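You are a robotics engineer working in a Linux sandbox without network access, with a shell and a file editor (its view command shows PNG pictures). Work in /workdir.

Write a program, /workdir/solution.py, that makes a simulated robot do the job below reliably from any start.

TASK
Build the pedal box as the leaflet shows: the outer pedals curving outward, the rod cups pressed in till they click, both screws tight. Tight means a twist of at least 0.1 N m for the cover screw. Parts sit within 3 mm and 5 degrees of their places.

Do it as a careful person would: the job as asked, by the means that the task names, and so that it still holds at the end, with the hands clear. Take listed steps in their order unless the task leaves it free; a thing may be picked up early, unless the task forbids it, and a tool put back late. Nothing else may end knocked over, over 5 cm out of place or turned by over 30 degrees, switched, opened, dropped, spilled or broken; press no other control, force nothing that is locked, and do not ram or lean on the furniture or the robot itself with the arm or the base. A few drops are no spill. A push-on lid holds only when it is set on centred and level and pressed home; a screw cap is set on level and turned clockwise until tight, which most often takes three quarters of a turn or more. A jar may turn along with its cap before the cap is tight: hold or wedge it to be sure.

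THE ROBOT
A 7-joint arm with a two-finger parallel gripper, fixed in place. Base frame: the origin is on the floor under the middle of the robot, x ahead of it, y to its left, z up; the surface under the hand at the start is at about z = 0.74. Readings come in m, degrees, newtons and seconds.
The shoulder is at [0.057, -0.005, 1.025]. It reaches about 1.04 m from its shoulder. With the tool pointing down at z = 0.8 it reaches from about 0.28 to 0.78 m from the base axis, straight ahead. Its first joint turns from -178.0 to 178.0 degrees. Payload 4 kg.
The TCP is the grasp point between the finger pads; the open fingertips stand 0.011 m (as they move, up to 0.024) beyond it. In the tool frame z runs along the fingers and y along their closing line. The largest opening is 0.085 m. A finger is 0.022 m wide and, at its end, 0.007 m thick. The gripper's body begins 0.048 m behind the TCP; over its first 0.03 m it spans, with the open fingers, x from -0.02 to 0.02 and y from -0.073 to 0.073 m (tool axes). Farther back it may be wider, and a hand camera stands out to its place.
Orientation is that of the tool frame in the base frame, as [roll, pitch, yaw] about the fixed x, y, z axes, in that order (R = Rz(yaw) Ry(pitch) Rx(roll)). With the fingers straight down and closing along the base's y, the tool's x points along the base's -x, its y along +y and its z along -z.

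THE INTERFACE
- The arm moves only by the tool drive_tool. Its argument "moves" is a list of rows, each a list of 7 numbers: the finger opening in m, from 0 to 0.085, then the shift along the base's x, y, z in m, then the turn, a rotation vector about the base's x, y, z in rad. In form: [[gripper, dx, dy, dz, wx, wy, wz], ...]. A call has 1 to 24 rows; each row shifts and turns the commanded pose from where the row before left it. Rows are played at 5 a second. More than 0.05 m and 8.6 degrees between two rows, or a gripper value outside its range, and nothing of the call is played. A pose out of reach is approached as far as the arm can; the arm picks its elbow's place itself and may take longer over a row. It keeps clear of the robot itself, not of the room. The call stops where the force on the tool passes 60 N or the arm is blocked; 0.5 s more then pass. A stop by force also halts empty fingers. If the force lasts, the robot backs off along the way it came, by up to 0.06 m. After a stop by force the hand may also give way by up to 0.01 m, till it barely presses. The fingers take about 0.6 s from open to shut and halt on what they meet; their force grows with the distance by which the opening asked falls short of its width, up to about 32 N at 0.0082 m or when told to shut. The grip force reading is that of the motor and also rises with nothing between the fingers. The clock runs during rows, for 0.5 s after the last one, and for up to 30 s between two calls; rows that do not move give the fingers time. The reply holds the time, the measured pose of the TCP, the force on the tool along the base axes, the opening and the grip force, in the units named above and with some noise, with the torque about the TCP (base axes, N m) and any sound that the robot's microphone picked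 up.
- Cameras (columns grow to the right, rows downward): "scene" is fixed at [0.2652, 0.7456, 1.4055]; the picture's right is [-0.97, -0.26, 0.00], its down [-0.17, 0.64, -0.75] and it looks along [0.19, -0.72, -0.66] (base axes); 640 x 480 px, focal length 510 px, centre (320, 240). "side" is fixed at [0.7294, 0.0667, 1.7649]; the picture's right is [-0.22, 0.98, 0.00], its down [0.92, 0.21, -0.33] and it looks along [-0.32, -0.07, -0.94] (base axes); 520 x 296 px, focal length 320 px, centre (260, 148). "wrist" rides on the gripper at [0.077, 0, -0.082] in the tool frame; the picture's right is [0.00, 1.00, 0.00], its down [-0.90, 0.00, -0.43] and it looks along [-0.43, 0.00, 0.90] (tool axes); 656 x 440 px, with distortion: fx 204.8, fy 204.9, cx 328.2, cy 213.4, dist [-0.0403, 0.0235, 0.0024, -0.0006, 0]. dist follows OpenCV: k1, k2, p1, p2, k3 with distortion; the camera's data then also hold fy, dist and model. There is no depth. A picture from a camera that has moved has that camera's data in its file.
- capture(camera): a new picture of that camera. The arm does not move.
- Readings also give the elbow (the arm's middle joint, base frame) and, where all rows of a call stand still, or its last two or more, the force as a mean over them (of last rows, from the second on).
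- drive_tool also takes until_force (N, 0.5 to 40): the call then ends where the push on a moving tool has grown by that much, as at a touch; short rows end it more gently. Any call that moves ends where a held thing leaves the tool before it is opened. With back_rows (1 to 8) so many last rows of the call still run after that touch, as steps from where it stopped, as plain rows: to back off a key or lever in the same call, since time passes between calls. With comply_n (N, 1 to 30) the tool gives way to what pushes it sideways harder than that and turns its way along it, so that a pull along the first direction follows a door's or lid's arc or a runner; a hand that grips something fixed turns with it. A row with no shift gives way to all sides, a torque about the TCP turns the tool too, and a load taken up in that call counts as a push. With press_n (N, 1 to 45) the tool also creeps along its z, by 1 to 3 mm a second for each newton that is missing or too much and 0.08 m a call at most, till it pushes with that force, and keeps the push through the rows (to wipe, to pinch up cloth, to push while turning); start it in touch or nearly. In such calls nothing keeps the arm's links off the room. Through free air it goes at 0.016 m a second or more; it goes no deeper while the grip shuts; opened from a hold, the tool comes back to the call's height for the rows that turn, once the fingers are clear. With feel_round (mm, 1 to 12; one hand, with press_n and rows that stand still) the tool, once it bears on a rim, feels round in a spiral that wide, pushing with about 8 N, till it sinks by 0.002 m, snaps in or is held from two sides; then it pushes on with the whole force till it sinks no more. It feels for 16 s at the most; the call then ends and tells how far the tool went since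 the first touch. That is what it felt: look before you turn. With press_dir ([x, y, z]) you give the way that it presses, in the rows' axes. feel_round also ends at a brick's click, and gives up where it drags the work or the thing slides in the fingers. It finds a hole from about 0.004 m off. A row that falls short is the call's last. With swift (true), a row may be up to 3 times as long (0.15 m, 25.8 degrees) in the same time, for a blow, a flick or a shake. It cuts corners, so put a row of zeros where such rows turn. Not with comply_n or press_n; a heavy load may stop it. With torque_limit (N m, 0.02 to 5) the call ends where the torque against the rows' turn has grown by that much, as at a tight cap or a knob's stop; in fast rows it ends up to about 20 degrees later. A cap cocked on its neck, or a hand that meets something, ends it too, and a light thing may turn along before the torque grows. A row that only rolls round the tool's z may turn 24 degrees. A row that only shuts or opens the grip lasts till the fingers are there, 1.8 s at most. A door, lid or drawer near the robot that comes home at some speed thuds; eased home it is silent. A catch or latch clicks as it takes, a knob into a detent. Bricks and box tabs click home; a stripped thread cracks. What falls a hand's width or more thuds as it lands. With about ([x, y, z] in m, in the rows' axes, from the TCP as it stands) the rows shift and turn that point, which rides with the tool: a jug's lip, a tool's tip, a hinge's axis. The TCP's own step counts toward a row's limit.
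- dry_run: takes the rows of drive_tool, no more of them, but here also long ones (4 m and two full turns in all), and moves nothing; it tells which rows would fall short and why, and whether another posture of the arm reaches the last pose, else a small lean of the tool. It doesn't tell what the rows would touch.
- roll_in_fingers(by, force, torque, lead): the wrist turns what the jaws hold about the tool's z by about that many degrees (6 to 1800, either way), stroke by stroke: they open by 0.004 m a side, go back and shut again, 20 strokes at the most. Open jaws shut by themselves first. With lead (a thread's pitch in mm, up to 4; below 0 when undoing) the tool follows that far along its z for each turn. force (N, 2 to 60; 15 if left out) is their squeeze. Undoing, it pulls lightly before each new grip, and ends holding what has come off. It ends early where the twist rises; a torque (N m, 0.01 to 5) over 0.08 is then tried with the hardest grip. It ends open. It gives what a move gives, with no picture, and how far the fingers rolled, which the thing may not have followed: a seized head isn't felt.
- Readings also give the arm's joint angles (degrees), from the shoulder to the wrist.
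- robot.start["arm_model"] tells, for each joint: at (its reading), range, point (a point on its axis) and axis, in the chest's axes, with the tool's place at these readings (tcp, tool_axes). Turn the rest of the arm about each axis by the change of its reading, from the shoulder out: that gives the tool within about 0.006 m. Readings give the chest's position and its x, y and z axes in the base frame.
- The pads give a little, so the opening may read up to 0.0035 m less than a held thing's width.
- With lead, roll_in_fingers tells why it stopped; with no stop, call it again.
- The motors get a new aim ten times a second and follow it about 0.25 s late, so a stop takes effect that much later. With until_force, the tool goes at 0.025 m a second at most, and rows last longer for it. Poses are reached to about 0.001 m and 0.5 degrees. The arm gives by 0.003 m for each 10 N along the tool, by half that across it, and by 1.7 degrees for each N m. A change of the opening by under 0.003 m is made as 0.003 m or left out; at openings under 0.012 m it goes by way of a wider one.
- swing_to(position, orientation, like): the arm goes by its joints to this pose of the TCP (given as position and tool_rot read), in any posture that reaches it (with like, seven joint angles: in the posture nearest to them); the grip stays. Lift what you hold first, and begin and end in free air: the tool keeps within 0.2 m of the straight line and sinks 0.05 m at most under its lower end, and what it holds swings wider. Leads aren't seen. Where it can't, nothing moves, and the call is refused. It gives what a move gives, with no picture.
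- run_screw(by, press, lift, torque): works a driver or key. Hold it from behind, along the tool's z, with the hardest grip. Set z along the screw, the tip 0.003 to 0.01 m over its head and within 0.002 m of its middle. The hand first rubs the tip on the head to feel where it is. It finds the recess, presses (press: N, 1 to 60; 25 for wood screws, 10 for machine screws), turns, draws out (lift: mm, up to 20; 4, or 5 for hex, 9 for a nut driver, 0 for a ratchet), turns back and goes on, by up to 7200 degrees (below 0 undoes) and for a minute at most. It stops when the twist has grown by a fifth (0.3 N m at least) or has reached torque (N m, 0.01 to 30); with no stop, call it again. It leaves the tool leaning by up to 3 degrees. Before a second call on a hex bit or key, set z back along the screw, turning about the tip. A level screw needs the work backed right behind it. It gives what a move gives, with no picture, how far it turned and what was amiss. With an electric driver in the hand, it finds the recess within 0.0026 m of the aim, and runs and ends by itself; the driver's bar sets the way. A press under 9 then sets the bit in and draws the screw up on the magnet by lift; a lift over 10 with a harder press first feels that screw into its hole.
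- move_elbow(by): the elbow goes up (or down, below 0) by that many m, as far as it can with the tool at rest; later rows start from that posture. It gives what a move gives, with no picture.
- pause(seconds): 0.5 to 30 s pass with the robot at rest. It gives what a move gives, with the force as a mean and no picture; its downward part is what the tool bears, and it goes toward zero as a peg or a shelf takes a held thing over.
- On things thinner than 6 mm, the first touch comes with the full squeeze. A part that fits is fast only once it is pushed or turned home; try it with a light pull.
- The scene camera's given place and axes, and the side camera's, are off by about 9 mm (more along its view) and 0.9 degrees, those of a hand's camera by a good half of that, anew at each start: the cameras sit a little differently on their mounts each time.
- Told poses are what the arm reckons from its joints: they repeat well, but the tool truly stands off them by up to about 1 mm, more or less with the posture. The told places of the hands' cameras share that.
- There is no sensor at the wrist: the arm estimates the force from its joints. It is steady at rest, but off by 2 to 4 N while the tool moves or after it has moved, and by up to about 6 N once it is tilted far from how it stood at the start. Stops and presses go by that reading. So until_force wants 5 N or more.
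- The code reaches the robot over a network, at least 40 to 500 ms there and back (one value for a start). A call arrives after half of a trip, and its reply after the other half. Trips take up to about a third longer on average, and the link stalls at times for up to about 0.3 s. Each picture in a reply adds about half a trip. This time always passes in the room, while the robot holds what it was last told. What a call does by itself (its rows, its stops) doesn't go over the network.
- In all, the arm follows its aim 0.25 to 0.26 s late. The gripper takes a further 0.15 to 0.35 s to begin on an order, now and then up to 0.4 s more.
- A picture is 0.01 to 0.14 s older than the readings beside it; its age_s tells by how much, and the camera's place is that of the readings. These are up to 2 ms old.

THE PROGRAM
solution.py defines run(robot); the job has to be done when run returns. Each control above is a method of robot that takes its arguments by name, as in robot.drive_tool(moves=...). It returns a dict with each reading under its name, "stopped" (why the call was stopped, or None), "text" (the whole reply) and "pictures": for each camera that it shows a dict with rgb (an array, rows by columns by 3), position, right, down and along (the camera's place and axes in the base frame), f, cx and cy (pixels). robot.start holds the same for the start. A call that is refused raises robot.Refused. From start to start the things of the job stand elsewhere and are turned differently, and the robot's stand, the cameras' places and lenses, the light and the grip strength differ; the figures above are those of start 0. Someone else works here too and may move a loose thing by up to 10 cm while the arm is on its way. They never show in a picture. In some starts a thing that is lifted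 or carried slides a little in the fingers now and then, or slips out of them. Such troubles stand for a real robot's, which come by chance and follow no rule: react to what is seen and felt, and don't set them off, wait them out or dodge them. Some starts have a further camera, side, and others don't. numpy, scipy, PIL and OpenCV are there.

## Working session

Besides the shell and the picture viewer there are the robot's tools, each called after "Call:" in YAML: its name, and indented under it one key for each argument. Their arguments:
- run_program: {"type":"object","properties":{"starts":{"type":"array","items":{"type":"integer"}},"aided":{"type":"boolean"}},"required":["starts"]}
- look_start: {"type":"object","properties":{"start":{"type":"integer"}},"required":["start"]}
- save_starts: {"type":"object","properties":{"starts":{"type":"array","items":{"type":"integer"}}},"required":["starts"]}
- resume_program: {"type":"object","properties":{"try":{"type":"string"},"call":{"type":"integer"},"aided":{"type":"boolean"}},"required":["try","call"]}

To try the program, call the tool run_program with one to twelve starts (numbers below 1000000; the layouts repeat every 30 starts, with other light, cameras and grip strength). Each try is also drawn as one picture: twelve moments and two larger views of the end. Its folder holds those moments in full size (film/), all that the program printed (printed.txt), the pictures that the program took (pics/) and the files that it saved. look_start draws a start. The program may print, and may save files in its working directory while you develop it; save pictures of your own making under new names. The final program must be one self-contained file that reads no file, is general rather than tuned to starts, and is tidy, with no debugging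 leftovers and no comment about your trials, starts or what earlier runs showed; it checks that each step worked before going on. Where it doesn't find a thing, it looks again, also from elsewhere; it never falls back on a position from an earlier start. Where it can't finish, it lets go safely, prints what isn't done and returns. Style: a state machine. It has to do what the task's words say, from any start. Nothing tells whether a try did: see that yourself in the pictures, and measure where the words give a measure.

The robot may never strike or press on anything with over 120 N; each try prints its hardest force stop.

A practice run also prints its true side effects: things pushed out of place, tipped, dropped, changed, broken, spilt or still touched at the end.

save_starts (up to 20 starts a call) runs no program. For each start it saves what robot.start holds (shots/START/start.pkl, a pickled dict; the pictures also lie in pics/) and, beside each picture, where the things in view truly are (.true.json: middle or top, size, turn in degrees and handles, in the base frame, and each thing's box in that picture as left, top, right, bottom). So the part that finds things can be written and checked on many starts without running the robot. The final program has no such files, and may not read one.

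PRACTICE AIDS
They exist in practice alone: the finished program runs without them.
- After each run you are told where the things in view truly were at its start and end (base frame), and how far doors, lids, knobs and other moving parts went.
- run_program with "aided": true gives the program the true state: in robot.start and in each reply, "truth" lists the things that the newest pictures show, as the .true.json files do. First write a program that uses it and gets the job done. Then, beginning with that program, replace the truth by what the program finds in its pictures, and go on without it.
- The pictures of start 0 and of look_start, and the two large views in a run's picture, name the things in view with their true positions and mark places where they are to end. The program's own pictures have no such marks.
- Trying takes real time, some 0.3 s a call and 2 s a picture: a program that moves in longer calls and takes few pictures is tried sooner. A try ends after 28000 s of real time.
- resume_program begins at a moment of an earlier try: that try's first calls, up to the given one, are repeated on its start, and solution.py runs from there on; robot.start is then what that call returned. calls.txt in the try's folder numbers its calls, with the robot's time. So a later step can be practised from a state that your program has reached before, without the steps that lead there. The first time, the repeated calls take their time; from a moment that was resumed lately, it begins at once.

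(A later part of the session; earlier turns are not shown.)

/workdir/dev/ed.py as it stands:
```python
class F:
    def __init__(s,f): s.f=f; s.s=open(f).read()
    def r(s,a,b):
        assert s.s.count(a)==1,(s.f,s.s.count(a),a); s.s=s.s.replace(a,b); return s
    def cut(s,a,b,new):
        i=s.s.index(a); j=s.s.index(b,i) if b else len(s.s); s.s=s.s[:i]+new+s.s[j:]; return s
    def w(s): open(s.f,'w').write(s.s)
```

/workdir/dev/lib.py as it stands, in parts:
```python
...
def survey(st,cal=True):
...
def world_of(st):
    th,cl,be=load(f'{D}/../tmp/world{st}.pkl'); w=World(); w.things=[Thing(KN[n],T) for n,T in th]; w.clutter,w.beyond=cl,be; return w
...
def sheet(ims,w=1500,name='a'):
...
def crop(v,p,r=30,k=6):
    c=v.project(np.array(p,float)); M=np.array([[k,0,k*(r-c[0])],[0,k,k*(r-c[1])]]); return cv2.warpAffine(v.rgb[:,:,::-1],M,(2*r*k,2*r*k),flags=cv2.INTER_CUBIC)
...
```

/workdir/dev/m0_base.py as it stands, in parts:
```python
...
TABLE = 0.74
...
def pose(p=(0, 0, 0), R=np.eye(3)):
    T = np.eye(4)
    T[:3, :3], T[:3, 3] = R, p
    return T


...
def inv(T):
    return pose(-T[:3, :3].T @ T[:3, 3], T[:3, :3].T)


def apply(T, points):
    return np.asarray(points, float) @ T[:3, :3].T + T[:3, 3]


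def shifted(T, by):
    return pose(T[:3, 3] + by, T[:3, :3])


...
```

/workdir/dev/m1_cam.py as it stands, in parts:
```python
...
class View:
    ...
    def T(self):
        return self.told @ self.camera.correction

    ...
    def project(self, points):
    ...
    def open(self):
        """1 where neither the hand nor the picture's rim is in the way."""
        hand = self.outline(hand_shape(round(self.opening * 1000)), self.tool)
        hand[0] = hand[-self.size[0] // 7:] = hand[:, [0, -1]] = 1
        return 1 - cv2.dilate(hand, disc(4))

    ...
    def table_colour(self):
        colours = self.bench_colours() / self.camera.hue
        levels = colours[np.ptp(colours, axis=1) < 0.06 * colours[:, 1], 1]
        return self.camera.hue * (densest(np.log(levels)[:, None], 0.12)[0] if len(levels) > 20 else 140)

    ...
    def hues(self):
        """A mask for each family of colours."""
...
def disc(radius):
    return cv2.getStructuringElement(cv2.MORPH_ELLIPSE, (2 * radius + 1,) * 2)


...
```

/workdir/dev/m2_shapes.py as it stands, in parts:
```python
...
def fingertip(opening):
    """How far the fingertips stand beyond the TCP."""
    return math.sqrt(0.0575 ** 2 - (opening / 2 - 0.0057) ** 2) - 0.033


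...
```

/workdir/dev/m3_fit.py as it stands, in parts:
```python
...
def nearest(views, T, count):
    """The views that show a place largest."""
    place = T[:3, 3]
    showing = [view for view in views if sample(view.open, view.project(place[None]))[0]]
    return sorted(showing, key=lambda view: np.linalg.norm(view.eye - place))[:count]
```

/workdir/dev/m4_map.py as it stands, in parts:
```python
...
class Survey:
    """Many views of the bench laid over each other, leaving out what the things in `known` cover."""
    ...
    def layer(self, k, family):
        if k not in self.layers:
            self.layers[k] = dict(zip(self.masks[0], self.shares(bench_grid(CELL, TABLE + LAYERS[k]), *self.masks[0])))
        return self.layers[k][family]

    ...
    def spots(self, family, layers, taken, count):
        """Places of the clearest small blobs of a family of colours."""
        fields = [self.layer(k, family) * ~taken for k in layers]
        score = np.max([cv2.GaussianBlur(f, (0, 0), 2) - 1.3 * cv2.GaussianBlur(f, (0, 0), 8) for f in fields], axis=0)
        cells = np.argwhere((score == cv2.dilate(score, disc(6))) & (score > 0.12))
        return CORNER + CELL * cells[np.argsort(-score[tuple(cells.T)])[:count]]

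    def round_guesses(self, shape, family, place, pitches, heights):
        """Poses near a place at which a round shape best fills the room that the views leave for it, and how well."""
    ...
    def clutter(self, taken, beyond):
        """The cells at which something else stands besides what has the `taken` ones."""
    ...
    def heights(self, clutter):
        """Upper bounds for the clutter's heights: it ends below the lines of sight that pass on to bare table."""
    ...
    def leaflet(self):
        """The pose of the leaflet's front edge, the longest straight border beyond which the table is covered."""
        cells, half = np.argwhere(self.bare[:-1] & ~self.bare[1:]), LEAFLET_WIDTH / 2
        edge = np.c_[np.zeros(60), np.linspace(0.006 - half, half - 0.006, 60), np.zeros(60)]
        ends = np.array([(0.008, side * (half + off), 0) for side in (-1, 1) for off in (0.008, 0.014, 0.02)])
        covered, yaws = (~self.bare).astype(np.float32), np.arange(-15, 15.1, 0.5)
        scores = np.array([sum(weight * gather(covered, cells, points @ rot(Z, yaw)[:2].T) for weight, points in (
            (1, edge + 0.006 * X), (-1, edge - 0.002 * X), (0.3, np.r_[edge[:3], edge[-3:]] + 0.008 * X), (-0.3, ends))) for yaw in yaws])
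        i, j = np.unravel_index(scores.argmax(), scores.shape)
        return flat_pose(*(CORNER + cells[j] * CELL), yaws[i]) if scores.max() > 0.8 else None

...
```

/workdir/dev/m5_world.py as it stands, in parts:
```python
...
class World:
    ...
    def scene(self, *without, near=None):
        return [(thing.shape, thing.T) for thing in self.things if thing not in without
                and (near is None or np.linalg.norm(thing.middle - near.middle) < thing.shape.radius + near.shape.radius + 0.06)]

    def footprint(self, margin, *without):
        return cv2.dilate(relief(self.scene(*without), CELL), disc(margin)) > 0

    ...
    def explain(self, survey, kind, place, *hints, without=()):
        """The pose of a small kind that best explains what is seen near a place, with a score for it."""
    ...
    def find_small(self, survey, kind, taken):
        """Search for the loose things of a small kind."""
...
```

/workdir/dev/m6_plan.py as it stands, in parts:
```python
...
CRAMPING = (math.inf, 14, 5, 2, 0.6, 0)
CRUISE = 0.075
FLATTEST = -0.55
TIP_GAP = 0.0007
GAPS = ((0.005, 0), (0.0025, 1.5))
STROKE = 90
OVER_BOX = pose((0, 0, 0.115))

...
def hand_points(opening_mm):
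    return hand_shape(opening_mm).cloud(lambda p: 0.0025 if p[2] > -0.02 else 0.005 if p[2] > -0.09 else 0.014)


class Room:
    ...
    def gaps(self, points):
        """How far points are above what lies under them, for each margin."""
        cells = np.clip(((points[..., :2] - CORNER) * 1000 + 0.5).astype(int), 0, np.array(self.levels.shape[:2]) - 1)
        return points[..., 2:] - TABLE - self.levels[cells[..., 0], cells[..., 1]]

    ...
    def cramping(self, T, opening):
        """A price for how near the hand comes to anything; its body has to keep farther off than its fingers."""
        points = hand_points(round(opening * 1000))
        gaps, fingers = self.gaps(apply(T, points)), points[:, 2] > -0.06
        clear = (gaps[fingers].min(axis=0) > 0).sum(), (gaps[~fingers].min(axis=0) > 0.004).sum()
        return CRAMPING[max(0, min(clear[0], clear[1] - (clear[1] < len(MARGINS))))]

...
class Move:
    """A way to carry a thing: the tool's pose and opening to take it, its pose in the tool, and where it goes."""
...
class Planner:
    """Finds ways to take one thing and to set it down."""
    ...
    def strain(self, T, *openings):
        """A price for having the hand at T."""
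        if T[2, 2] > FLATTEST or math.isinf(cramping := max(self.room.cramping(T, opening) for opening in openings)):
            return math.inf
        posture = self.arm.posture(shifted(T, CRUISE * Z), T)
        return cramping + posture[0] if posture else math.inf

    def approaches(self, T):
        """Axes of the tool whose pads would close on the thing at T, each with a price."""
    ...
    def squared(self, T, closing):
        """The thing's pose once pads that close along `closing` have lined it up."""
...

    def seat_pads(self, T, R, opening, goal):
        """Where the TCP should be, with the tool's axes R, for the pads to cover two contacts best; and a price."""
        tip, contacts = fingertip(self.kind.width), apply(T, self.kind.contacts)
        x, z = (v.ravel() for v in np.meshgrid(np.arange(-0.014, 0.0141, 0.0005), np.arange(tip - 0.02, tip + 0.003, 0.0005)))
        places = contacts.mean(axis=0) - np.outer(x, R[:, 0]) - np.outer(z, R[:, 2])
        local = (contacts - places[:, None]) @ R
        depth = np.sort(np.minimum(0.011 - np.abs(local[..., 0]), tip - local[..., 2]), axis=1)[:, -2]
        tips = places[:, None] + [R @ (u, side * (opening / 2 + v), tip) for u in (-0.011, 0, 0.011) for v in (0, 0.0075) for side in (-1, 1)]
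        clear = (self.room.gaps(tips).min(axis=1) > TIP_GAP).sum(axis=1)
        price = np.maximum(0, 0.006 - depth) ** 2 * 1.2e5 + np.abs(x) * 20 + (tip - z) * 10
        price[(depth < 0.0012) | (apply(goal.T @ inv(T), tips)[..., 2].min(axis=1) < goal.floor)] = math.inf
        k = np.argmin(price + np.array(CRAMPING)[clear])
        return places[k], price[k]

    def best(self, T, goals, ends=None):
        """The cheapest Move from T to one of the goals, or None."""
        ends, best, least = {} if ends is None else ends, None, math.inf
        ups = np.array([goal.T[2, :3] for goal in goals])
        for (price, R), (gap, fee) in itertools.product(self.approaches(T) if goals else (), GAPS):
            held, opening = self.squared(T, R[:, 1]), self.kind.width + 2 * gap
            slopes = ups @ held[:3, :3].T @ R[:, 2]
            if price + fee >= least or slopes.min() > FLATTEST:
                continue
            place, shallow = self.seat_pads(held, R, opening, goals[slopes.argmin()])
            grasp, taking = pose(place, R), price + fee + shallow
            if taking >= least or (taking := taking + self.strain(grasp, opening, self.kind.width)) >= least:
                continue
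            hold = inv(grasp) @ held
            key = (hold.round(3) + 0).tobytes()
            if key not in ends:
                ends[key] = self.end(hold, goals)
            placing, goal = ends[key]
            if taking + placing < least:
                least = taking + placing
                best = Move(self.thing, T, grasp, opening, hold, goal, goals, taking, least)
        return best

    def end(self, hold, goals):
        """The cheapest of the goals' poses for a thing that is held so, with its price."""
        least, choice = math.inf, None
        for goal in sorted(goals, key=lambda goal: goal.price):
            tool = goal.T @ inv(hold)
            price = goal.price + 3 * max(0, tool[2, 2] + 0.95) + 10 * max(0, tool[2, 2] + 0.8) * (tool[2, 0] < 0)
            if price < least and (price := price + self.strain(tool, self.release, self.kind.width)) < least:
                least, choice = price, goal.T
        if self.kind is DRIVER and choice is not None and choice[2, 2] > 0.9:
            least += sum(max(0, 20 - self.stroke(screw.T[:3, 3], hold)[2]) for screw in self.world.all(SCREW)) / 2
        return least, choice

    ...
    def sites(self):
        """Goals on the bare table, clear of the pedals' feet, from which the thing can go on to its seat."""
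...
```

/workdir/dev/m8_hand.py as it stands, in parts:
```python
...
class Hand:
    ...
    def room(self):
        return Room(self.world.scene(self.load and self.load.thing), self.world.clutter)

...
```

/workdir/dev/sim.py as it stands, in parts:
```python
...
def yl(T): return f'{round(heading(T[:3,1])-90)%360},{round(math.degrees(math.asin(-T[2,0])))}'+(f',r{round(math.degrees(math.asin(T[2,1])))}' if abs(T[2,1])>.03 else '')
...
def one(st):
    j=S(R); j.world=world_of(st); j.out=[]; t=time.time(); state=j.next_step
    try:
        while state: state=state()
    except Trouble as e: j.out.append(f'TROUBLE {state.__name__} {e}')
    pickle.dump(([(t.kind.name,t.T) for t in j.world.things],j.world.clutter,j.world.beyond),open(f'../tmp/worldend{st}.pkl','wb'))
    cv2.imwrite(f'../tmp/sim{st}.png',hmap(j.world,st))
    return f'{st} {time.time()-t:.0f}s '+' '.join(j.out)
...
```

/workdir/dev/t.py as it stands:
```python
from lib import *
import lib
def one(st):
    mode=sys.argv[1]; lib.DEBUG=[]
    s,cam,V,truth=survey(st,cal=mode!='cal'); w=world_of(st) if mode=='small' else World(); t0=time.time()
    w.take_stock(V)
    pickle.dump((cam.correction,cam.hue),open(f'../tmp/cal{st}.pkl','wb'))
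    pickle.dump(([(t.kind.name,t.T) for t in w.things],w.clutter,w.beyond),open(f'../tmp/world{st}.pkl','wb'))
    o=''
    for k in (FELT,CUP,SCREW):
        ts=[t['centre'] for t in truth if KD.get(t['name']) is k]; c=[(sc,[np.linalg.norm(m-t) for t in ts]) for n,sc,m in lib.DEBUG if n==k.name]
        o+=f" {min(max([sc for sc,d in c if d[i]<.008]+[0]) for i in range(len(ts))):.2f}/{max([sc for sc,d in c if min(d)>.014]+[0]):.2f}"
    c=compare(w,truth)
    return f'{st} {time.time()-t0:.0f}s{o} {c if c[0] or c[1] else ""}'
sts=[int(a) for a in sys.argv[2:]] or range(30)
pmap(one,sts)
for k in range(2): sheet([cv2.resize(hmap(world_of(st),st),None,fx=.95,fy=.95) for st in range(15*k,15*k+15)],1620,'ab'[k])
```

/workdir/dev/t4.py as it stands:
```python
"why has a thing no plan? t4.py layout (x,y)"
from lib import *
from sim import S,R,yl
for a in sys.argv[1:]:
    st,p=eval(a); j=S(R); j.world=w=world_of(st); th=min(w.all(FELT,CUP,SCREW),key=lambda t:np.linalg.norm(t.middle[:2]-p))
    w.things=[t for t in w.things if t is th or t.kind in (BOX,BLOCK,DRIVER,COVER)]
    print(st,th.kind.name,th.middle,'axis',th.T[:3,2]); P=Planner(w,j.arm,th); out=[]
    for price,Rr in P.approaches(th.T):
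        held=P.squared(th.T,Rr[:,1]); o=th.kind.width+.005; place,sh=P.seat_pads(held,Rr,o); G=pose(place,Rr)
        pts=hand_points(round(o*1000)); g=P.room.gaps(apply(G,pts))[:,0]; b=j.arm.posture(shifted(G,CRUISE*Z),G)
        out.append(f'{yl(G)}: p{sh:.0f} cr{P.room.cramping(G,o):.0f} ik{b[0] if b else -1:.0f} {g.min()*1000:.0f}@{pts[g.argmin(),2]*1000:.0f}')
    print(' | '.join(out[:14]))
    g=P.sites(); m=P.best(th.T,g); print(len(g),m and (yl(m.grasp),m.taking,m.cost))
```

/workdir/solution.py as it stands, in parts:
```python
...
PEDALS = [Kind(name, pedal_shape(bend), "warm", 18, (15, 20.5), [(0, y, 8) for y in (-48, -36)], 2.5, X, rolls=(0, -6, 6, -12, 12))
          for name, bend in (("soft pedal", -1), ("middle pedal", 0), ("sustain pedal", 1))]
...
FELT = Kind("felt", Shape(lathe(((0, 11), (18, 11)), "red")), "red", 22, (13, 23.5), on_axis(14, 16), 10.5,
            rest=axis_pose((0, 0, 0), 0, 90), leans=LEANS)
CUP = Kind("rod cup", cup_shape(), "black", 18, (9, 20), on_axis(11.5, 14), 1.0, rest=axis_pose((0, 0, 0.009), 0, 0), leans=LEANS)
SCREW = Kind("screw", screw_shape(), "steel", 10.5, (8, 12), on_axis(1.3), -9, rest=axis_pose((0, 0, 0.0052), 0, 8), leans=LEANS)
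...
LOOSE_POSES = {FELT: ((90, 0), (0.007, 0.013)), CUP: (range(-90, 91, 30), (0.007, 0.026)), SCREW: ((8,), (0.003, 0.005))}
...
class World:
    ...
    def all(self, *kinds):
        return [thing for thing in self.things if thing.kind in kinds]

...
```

View /workdir/tmp/a.png

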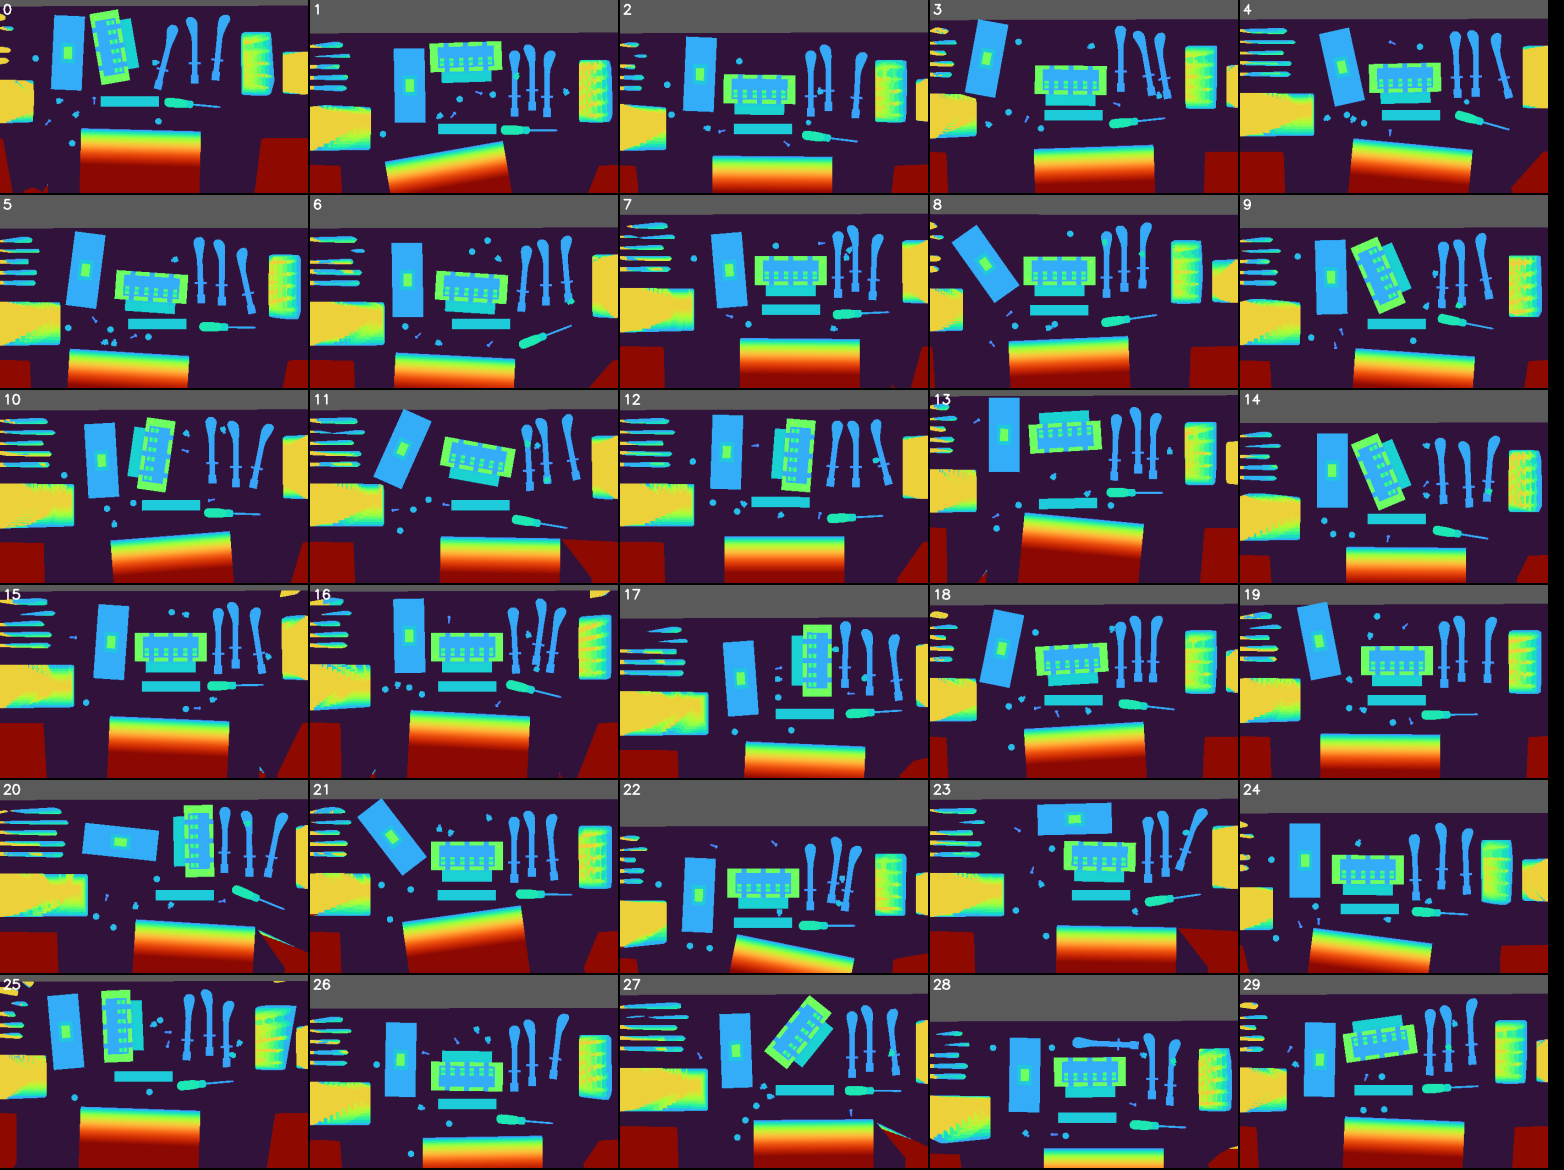

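```bash
cd /workdir/dev; sed -i 's/np.arange(-15, 15.1, 0.5)/np.arange(-25, 25.1, 0.5)/' m4_map.py; python - <<'EOF'
from lib import *
import lib
s,cam,V,truth=survey(21); w=world_of(21); print(cam.hue,[v.table_colour.round() for v in V[:3]])
ims=[]
for p in ([0.405, 0.121, 0.744], [0.638, -0.13, 0.744]):
    for v in nearest(V,pose(p),4):
        ims.append(crop(v,p,16,6)); c=v.project(np.array(p)); M=np.array([[6,0,6*(16-c[0])],[0,6,6*(16-c[1])]])
        ims.append(cv2.warpAffine((np.dstack([v.hues['steel'],v.hues['lit'],v.hues['pale']])*255).astype(np.uint8),M,(192,192),flags=0))
S=Survey(V,w.scene()); ims.append((S.layer(0,'steel')*255).clip(0,255).astype(np.uint8)[...,None].repeat(3,2))
print(S.spots('steel',(0,),w.footprint(1)|(cv2.dilate(w.clutter,disc(2))>0)|w.beyond,9))
for p in ([0.405, 0.121], [0.638, -0.13]): print(S.round_guesses(SCREW.shape,'steel',np.array(p),*LOOSE_POSES[SCREW])[1], w.explain(S,SCREW,np.array(p))[0])
sheet(ims,1560)
EOF
```

```text
[0.8773 1.     1.0831] [array([126., 144., 156.]), array([134., 152., 165.]), array([135., 154., 167.])]
[[ 0.912  0.4  ]
 [ 0.938  0.37 ]
 [ 0.91   0.368]
 [ 0.938  0.408]
 [ 0.85   0.358]
 [ 0.904 -0.096]
 [ 0.764  0.346]
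 [ 0.634 -0.136]
 [ 0.404  0.128]]
0.69775295 0.4992751
0.69104815 0.49347892
```

View /workdir/tmp/a.png

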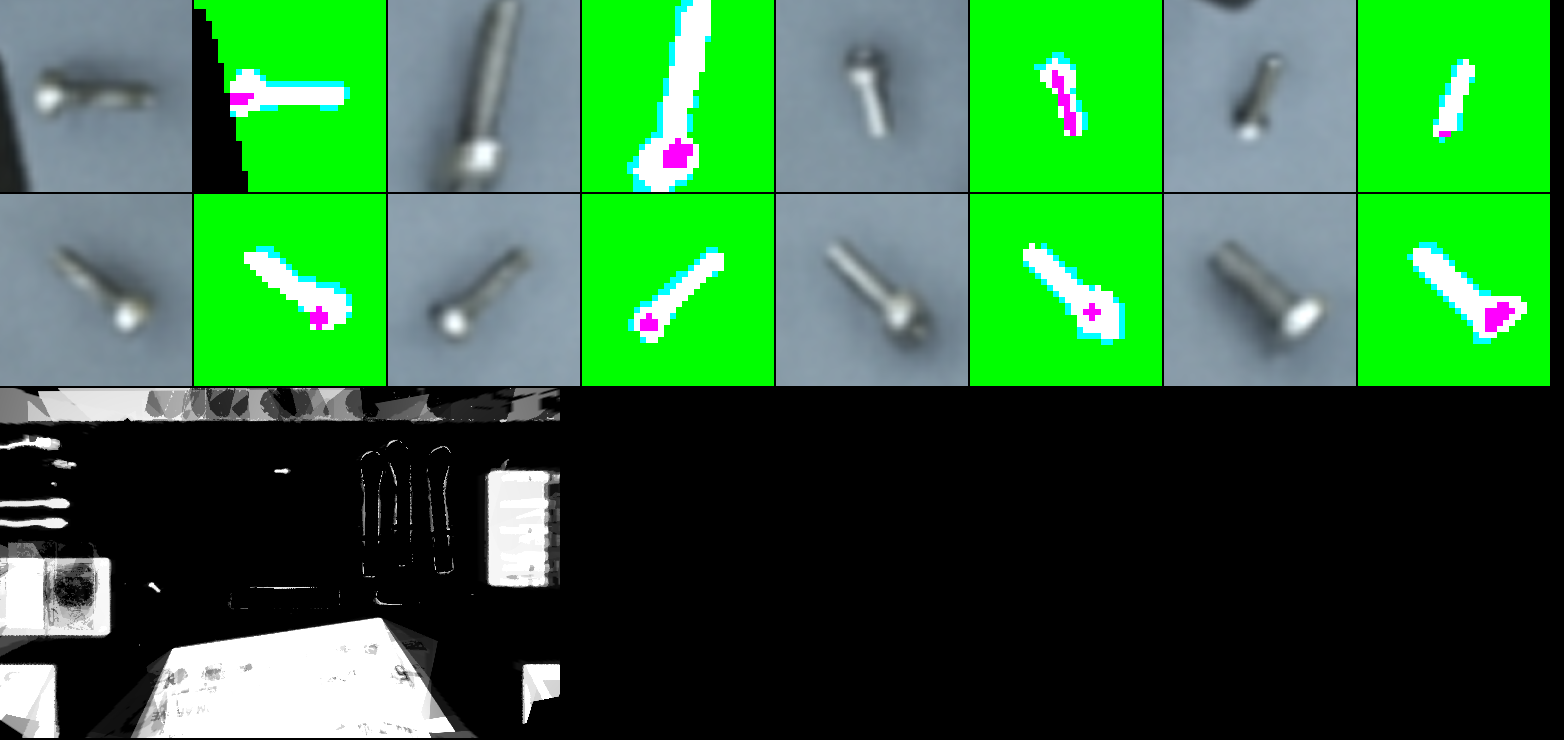

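```bash
cd /workdir/dev; python - <<'EOF'
from ed import F
F('m5_world.py').r('''        self.clutter = survey.heights(survey.clutter(self.footprint(2), self.beyond))
        self.find_small(survey, SCREW, self.footprint(1) | (cv2.dilate(self.clutter, disc(2)) > 0))''','''        cluttered = survey.clutter(self.footprint(2), self.beyond)
        self.clutter = survey.heights(cluttered)
        self.find_small(survey, SCREW, self.footprint(2) | ndimage.binary_dilation(cluttered, disc(2)))''').w()
EOF
python t.py small 21 28; sleep 420; cut -c1-330 ../tmp/sim.txt
```

```text
21 22s 0.79/0.19 0.64/0.25 0.46/0.08 
28 23s 0.76/0.12 0.57/0.18 0.56/0.36 
0 124s felt:2/6 felt:2/5 Pfelt:1 felt:2/5 Pcove:0 sust:1/5 soft:0/6 midd:6/5 rod :3/4 Prod :0 rod :2/1 Prod :1 rod :2/1 cove:0/0 scre:2/2 TROUBLE fit_screw stuck 
1 89s felt:1/14 felt:2/2 felt:2/6 Prod :1 midd:0/5 sust:0/5 soft:0/5 rod :2/2 rod :4/2 Prod :1 rod :2/2 cove:1/0 scre:5/2 TROUBLE fit_screw stuck 
2 112s felt:5/5 felt:2/5 felt:1/5 sust:0/5 soft:5/5 midd:16/5(0,0) rod :2/5 Prod :0 rod :2/3 Prod :2 rod :2/3 cove:0/0 TROUBLE fit_screw stuck 
3 131s felt:2/5 felt:2/5 felt:2/5 Prod :0 sust:0/5 soft:0/5 midd:1/5 rod :2/3 Prod :0 rod :2/3 Prod :0 rod :2/3 cove:0/0 TROUBLE fit_screw stuck 
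4 73s felt:2/5 felt:1/2 felt:2/5 Pscre:1 sust:0/5 midd:1/5 soft:2/5 rod :2/3 rod :2/7 Prod :2 rod :2/3 cove:0/0 scre:2/2 TROUBLE fit_screw stuck 
5 140s felt:3/5 felt:2/2 felt:3/2 Prod :0 soft:0/5 sust:0/5 midd:7/5 rod :2/3 Prod :3 rod :2/3 Prod :1 rod :2/3 cove:1/0 TROUBLE fit_screw stuck 
6 114s felt:3/5 felt:2/5 felt:2/5 Prod :0 Prod :9(306,0,r12) soft:0/5 sust:0/5 midd:1/5 rod :2/3 rod :2/3 rod :2/4 cove:0/0 TROUBLE fit_screw stuck 
```

```bash
cd /workdir/dev; pkill -f sim.py; cut -c1-260 ../tmp/sim.txt | tail -n +8; sed -i 's/OVER_BOX = pose((0, 0, 0.115))/OVER_BOX = pose((0, 0, 0.14))/' m6_plan.py; python - <<'EOF'
from sim import *
import cProfile,pstats
pr=cProfile.Profile(); pr.enable(); print(one(3)); pr.disable(); pstats.Stats(pr).sort_stats('cumtime').print_stats(14)
EOF
```

```text
7 112s felt:1/14 felt:1/5 felt:1/5 Pscre:4 soft:0/5 midd:10/5(0,0,r-12) sust:24/2(0,0,r-12) rod :3/3 Prod :1 rod :2/3 Prod :0 rod :2/3 cove:0/0 scre:2/2 TROUBLE fit_screw stuck 
8 135s felt:4/5 felt:1/5 felt:1/5 Prod :1 Prod :1 soft:0/5 sust:0/5 midd:8/5(0,0,r-12) rod :2/3 rod :2/3 Prod :0 rod :2/3 cove:0/0 TROUBLE fit_screw stuck 
9 132s felt:1/14 felt:2/5 felt:3/5 Pcove:0 Prod :1 sust:1/5 soft:1/14 Prod :1 Prod :27(348,-10,r17) midd:1/14 rod :2/1 rod :2/1 rod :2/1 cove:0/0 scre:10/2(198,-55,r-6) TROUBLE fit_screw stuck 
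10 90s felt:3/5 felt:3/2 felt:2/5 Prod :0 Pscre:1 midd:0/5 soft:0/5 sust:0/5 rod :2/1 rod :2/2 Prod :1 rod :2/1 cove:0/0 scre:3/2 TROUBLE fit_screw stuck 
11 64s felt:1/14 felt:2/5 felt:2/5 Prod :1 Prod :2 sust:5/2 soft:2/5 midd:4/5 rod :2/3 rod :2/2 rod :2/2 cove:0/0 scre:4/2 TROUBLE fit_screw stuck 
12 84s felt:5/5 felt:2/5 felt:2/5 Prod :5 midd:0/5 soft:0/5 sust:0/5 rod :2/2 Prod :2 rod :2/1 Prod :2 rod :2/1 cove:1/0 TROUBLE fit_screw stuck 
13 58s felt:2/5 felt:2/2 felt:2/5 Prod :0 sust:0/5 soft:0/5 midd:5/5 rod :2/3 Prod :9(2,0,r12) rod :2/3 TROUBLE fit_cup stuck 
14 49s felt:1/14 felt:2/5 felt:2/5 Pcove:0 Prod :1 midd:1/14 sust:1/14 soft:3/14 rod :2/1 rod :2/2 Prod :0 rod :2/1 cove:0/0 scre:3/2 TROUBLE fit_screw stuck 
15 46s felt:2/5 felt:2/2 felt:1/5 Prod :0 sust:0/5 soft:0/5 midd:8/5(0,0,r-12) rod :2/3 rod :3/4 Prod :1 rod :2/2 cove:1/0 scre:3/2 TROUBLE fit_screw stuck 
16 41s felt:3/5 felt:1/5 felt:1/5 Pscre:1 soft:1/5 sust:4/5 midd:8/5(3,0,r-12) rod :3/2 rod :3/4 Prod :0 rod :2/2 cove:1/0 scre:3/2 TROUBLE fit_screw stuck 
17 70s felt:1/14 felt:2/5 felt:2/5 Prod :4 Prod :6 Pscre:20(270,-10,r-6) midd:4/5 sust:2/5 soft:5/5 rod :2/1 rod :3/2 rod :3/4 cove:1/0 scre:2/2 TROUBLE fit_screw stuck 
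18 68s felt:1/14 felt:2/5 Pfelt:0 felt:2/5 soft:0/5 sust:0/5 midd:5/5 rod :3/3 Prod :0 rod :2/3 Prod :3 rod :2/3 cove:0/0 TROUBLE fit_screw stuck 
19 68s felt:1/14 felt:1/5 felt:2/5 Prod :0 Pscre:1 sust:0/5 soft:2/5 midd:8/5(0,0,r-12) rod :2/3 rod :4/4 Prod :8(245,10) rod :2/3 cove:0/0 TROUBLE fit_screw stuck 
20 74s felt:2/5 felt:2/5 felt:2/5 Prod :1 Psust:0 midd:8/5(359,0,r-12) soft:0/5 sust:1/5 rod :2/1 Prod :0 rod :2/1 Prod :7(328,-10) rod :2/1 cove:0/0 scre:3/2 TROUBLE fit_screw stuck 
21 131s felt:1/14 felt:1/5 felt:1/5 Prod :0 Pscre:1 Prod :3 Prod :2 soft:0/5 sust:0/5 midd:8/5(0,0,r-12) rod :2/3 rod :2/3 rod :3/7 cove:0/0 scre:3/2 TROUBLE fit_screw stuck 
22 61s felt:1/14 Pfelt:0 felt:1/5 Pfelt:0 felt:1/5 Pscre:1 sust:7/5 midd:8/5(0,0,r-12) Prod :8(230,-10) TROUBLE fit_pedal stuck 
23 59s felt:1/14 felt:1/5 Pfelt:0 felt:2/5 Pcove:1 Prod :17(112,19,r-17) soft:0/5 sust:0/5 midd:7/5 rod :2/3 rod :3/6 Prod :1 rod :2/3 cove:0/0 scre:5/2 TROUBLE fit_screw stuck 
24 73s felt:3/5 felt:1/5 Pfelt:2 felt:2/5 Prod :0 sust:0/6 soft:3/5 midd:8/5(2,0,r-12) rod :2/3 rod :10/4(288,45) TROUBLE fit_cup stuck 
25 63s felt:4/6 felt:2/2 felt:2/5 Pcove:0 Prod :18(66,0,r-17) sust:1/5 midd:1/5 soft:0/6 rod :2/1 rod :2/1 Prod :0 rod :2/1 cove:1/0 scre:4/2 TROUBLE fit_screw stuck 
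26 44s felt:4/5 felt:2/5 Pfelt:0 felt:2/5 soft:0/5 sust:0/5 midd:8/5(0,0,r-12) rod :3/4 rod :6/2 Prod :0 rod :2/1 cove:0/0 scre:2/2 TROUBLE fit_screw stuck 
27 65s felt:5/5 felt:2/5 Pfelt:0 felt:2/5 Pcove:1 Prod :1 sust:1/5 Pmidd:0 Pmidd:0 Pmidd:0 Pmidd:0 Pmidd:0 Pmidd:0 Pmidd:0 Pmidd:0 Pmidd:0 Pmidd:0 Pmidd:0 Pmidd:0 Pmidd:0 Pmidd:0 Pmidd:0 Pmidd:0 Pmidd:0 Pmidd:0 TROUBLE fit_pedal loop
28 60s felt:6/5 felt:1/5 felt:5/14 Prod :1 midd:6/5 soft:0/5 sust:0/5 rod :2/3 rod :2/18 Prod :0 rod :2/3 cove:1/0 TROUBLE fit_screw stuck 
29 71s felt:2/5 felt:2/2 felt:2/2 Prod :1 Pscre:0 soft:0/5 sust:0/5 midd:5/5 rod :2/3 rod :3/4 Prod :3 rod :2/3 cove:0/0 scre:3/2 TROUBLE fit_screw stuck 
3 109s felt:2/5 felt:2/5 felt:2/5 Prod :0 sust:0/5 soft:0/5 midd:1/5 rod :2/3 Prod :0 rod :2/3 Prod :0 rod :2/3 cove:0/0 Pscre:1 scre:2/2 Pscre:1 scre:2/2 drv:0(276,-52)[7, 10]
         31981984 function calls (31929149 primitive calls) in 109.127 seconds

   Ordered by: cumulative time
   List reduced from 337 to 14 due to restriction <14>

   ncalls  tottime  percall  cumtime  percall filename:lineno(function)
        1    0.002    0.002  109.127  109.127 /workdir/dev/sim.py:18(one)
27459/575    0.019    0.000  108.658    0.189 {built-in method builtins.min}
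       24    0.000    0.000  108.657    4.527 /workdir/dev/m9_job.py:9(cheapest)
      540    0.683    0.001  106.555    0.197 /workdir/dev/m6_plan.py:134(best)
       16    0.000    0.000   93.206    5.825 /workdir/dev/m9_job.py:126(supply)
        8    0.000    0.000   84.069   10.509 /workdir/dev/m9_job.py:146(parking)
       15    0.001    0.000   84.063    5.604 /workdir/dev/m9_job.py:149(<genexpr>)
        7    0.065    0.009   80.624   11.518 /workdir/dev/m6_plan.py:185(sites)
    22838   12.382    0.001   70.376    0.003 /workdir/dev/m6_plan.py:120(seat_pads)
        5    0.000    0.000   48.434    9.687 /workdir/dev/m9_job.py:99(fit_cup)
    44632   23.602    0.001   30.021    0.001 /workdir/dev/m6_plan.py:29(gaps)
   719497   29.595    0.000   29.595    0.000 {method 'reduce' of 'numpy.ufunc' objects}
   180507    0.102    0.000   28.218    0.000 {method 'min' of 'numpy.ndarray' objects}
```

```bash
cd /workdir/dev; python - <<'EOF'
from ed import F
f=F('m6_plan.py')
f.cut('    def seat_pads(','    def end(','''    def seat_pads(self, T, R, opening, goal):
        """Where the TCP should be, with the tool's axes R, for the pads to cover two contacts best; and a price."""
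        tip, contacts = fingertip(self.kind.width), apply(T, self.kind.contacts)
        middle = contacts.mean(axis=0)
        x, z = (v.ravel() for v in np.meshgrid(np.arange(-0.014, 0.0141, 0.001), np.arange(tip - 0.02, tip + 0.003, 0.0005)))
        places, local = middle - np.outer(x, R[:, 0]) - np.outer(z, R[:, 2]), (contacts - middle) @ R
        depth = np.sort(np.minimum(0.011 - np.abs(local[:, :1] + x), tip - z - local[:, 2:]), axis=0)[-2]
        tips = np.array([(u, side * (opening / 2 + v), tip) for u in (-0.011, 0, 0.011) for v in (0, 0.0075) for side in (-1, 1)]) @ R.T
        up = (goal.T @ inv(T))[2]
        fair = (depth > 0.0012) & (places[:, 2] + tips[:, 2].min() > TABLE + TIP_GAP)
        fair &= places @ up[:3] + up[3] + (tips @ up[:3]).min() > goal.floor
        if not fair.any():
            return middle, math.inf
        price = (np.maximum(0, 0.006 - depth) ** 2 * 1.2e5 + np.abs(x) * 20 + (tip - z) * 10)[fair]
        clear = (self.room.gaps(places[fair] + tips[:, None]) > TIP_GAP).all(axis=0).sum(axis=1)
        k = np.argmin(price + np.array(CRAMPING)[clear])
        return places[fair][k], price[k] if clear[k] else math.inf

    def best(self, T, goals, ends=None):
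        """The cheapest Move from T to one of the goals, or None. A dict of `ends` is shared by quick searches, which
        try plain grips only."""
        quick, ends, best, least = ends is not None, ends or {}, None, math.inf
        ups = np.array([goal.T[2, :3] for goal in goals])
        for (price, R), (gap, fee) in itertools.product(self.approaches(T) if goals else (), GAPS):
            if price + fee >= least or quick and price + fee:
                continue
            held, opening = self.squared(T, R[:, 1]), self.kind.width + 2 * gap
            slopes = ups @ held[:3, :3].T @ R[:, 2]
            if slopes.min() > FLATTEST:
                continue
            place, shallow = self.seat_pads(held, R, opening, goals[slopes.argmin()])
            grasp, taking = pose(place, R), price + fee + shallow
            if taking >= least or (taking := taking + self.strain(grasp, opening, self.kind.width)) >= least:
                continue
            hold = inv(grasp) @ held
            key = (hold.round(3) + 0).tobytes()
            if key not in ends:
                ends[key] = self.end(hold, goals)
            placing, goal = ends[key]
            if taking + placing < least:
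                least = taking + placing
                best = Move(self.thing, T, grasp, opening, hold, goal, goals, taking, least)
        return best

''')
f.r("quick, ends, best, least = ends is not None, ends or {}, None, math.inf","quick, best, least = ends is not None, None, math.inf\n        ends = ends if quick else {}")
f.r('''        if T[2, 2] > FLATTEST or math.isinf(cramping := max(self.room.cramping(T, opening) for opening in openings)):
            return math.inf
        posture = self.arm.posture(shifted(T, CRUISE * Z), T)
        return cramping + posture[0] if posture else math.inf''','''        posture = T[2, 2] < FLATTEST and self.arm.posture(shifted(T, CRUISE * Z), T)
        return posture[0] + max(self.room.cramping(T, opening) for opening in openings) if posture else math.inf''')
f.w()
open('t4.py','w').write('''"why has a thing no plan? t4.py layout,(x,y)"
from lib import *
from sim import S,R,yl
for a in sys.argv[1:]:
    st,p=eval(a); j=S(R); j.world=w=world_of(f'end{st}'); th=min(w.all(FELT,CUP,SCREW,*PEDALS),key=lambda t:np.linalg.norm(t.middle[:2]-p))
    print(st,th.kind.name,th.middle,'axis',th.T[:3,2]); P=Planner(w,j.arm,th); out=[]; g=P.sites()
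    for price,Rr in P.approaches(th.T):
        held=P.squared(th.T,Rr[:,1]); o=th.kind.width+.005; sl=np.array([q.T[2,:3] for q in g])@held[:3,:3].T@Rr[:,2]
        place,sh=P.seat_pads(held,Rr,o,g[sl.argmin()]); G=pose(place,Rr)
        if not np.isfinite(sh): continue
        pts=hand_points(round(o*1000)); gp=P.room.gaps(apply(G,pts))[:,0]; b=j.arm.posture(shifted(G,CRUISE*Z),G)
        out.append((-gp.min(),f'{yl(G)}: p{sh:.0f} cr{P.room.cramping(G,o):.0f} ik{b[0] if b else -1:.0f} {gp.min()*1000:.0f}@{(pts[gp.argmin()]*1000).round().astype(int).tolist()}'))
    print(len(out),' | '.join(o[1] for o in sorted(out)[:8]))
    m=P.best(th.T,g); print(len(g),m and (yl(m.grasp),m.taking,m.cost))
''')
EOF
time python sim.py 3 13 22 24 27 28 | cut -c1-300; python -c "
from lib import *
ims=[]
for s in (13,22,24,27):
    w=world_of(f'end{s}'); print(s,[t.middle.round(3).tolist() for t in w.all(CUP)]); ims.append(cv2.resize(cv2.imread(f'../tmp/sim{s}.png')[:,60:],None,fx=1.6,fy=1.6,interpolation=0))
sheet(ims,1620)"
```

```text
3 18s felt:2/5 felt:2/5 felt:2/5 Prod :0 sust:0/5 soft:0/5 midd:1/5 rod :2/3 Prod :0 rod :2/3 Prod :0 rod :2/3 cove:0/0 Pscre:1 scre:2/2 Pscre:1 scre:2/2 drv:0(276,-52)[7, 10]
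13 16s felt:2/5 felt:2/2 felt:2/5 Prod :0 sust:0/5 soft:0/5 midd:5/5 rod :2/3 Prod :9(2,0,r12) rod :2/3 TROUBLE fit_cup stuck 
22 16s felt:1/14 Pfelt:0 felt:1/5 Pfelt:0 felt:1/5 Pscre:1 sust:7/5(352,0) midd:8/5(0,0,r-12) Prod :8(230,-20) TROUBLE fit_pedal stuck 
24 16s felt:3/5 felt:1/5 Pfelt:2 felt:2/5 Prod :0 sust:0/6 soft:3/5 midd:8/5(2,0,r-12) rod :2/3 rod :10/4(288,45) TROUBLE fit_cup stuck 
27 27s felt:6/5 felt:2/5 Pfelt:0 felt:2/5 Pcove:1 Prod :1 sust:1/5 Pmidd:0 Pmidd:0 Pmidd:0 Pmidd:0 Pmidd:0 Pmidd:0 Pmidd:0 Pmidd:0 Pmidd:0 Pmidd:0 Pmidd:0 Pmidd:0 Pmidd:0 Pmidd:0 Pmidd:0 Pmidd:0 Pmidd:0 Pmidd:0 TROUBLE fit_pedal loop
28 14s felt:4/5 felt:1/5 felt:5/5 Prod :1 midd:6/5 soft:0/5 sust:0/5 rod :2/3 rod :2/18 Prod :0 rod :2/3 cove:1/0 Pscre:1 scre:2/2 TROUBLE fit_screw stuck 
13 [[0.335, 0.046, 0.786], [0.331, 0.116, 0.786], [0.615, 0.133, 0.749]]
22 [[0.722, 0.138, 0.749], [0.6, 0.368, 0.749], [0.629, 0.296, 0.749]]
24 [[0.746, 0.094, 0.749], [0.64, -0.046, 0.786], [0.641, 0.094, 0.786]]
27 [[0.646, 0.079, 0.749], [0.681, 0.107, 0.749], [0.581, 0.33, 0.749]]
real	0m59.508s
user	1m44.503s
sys	0m2.280s
```

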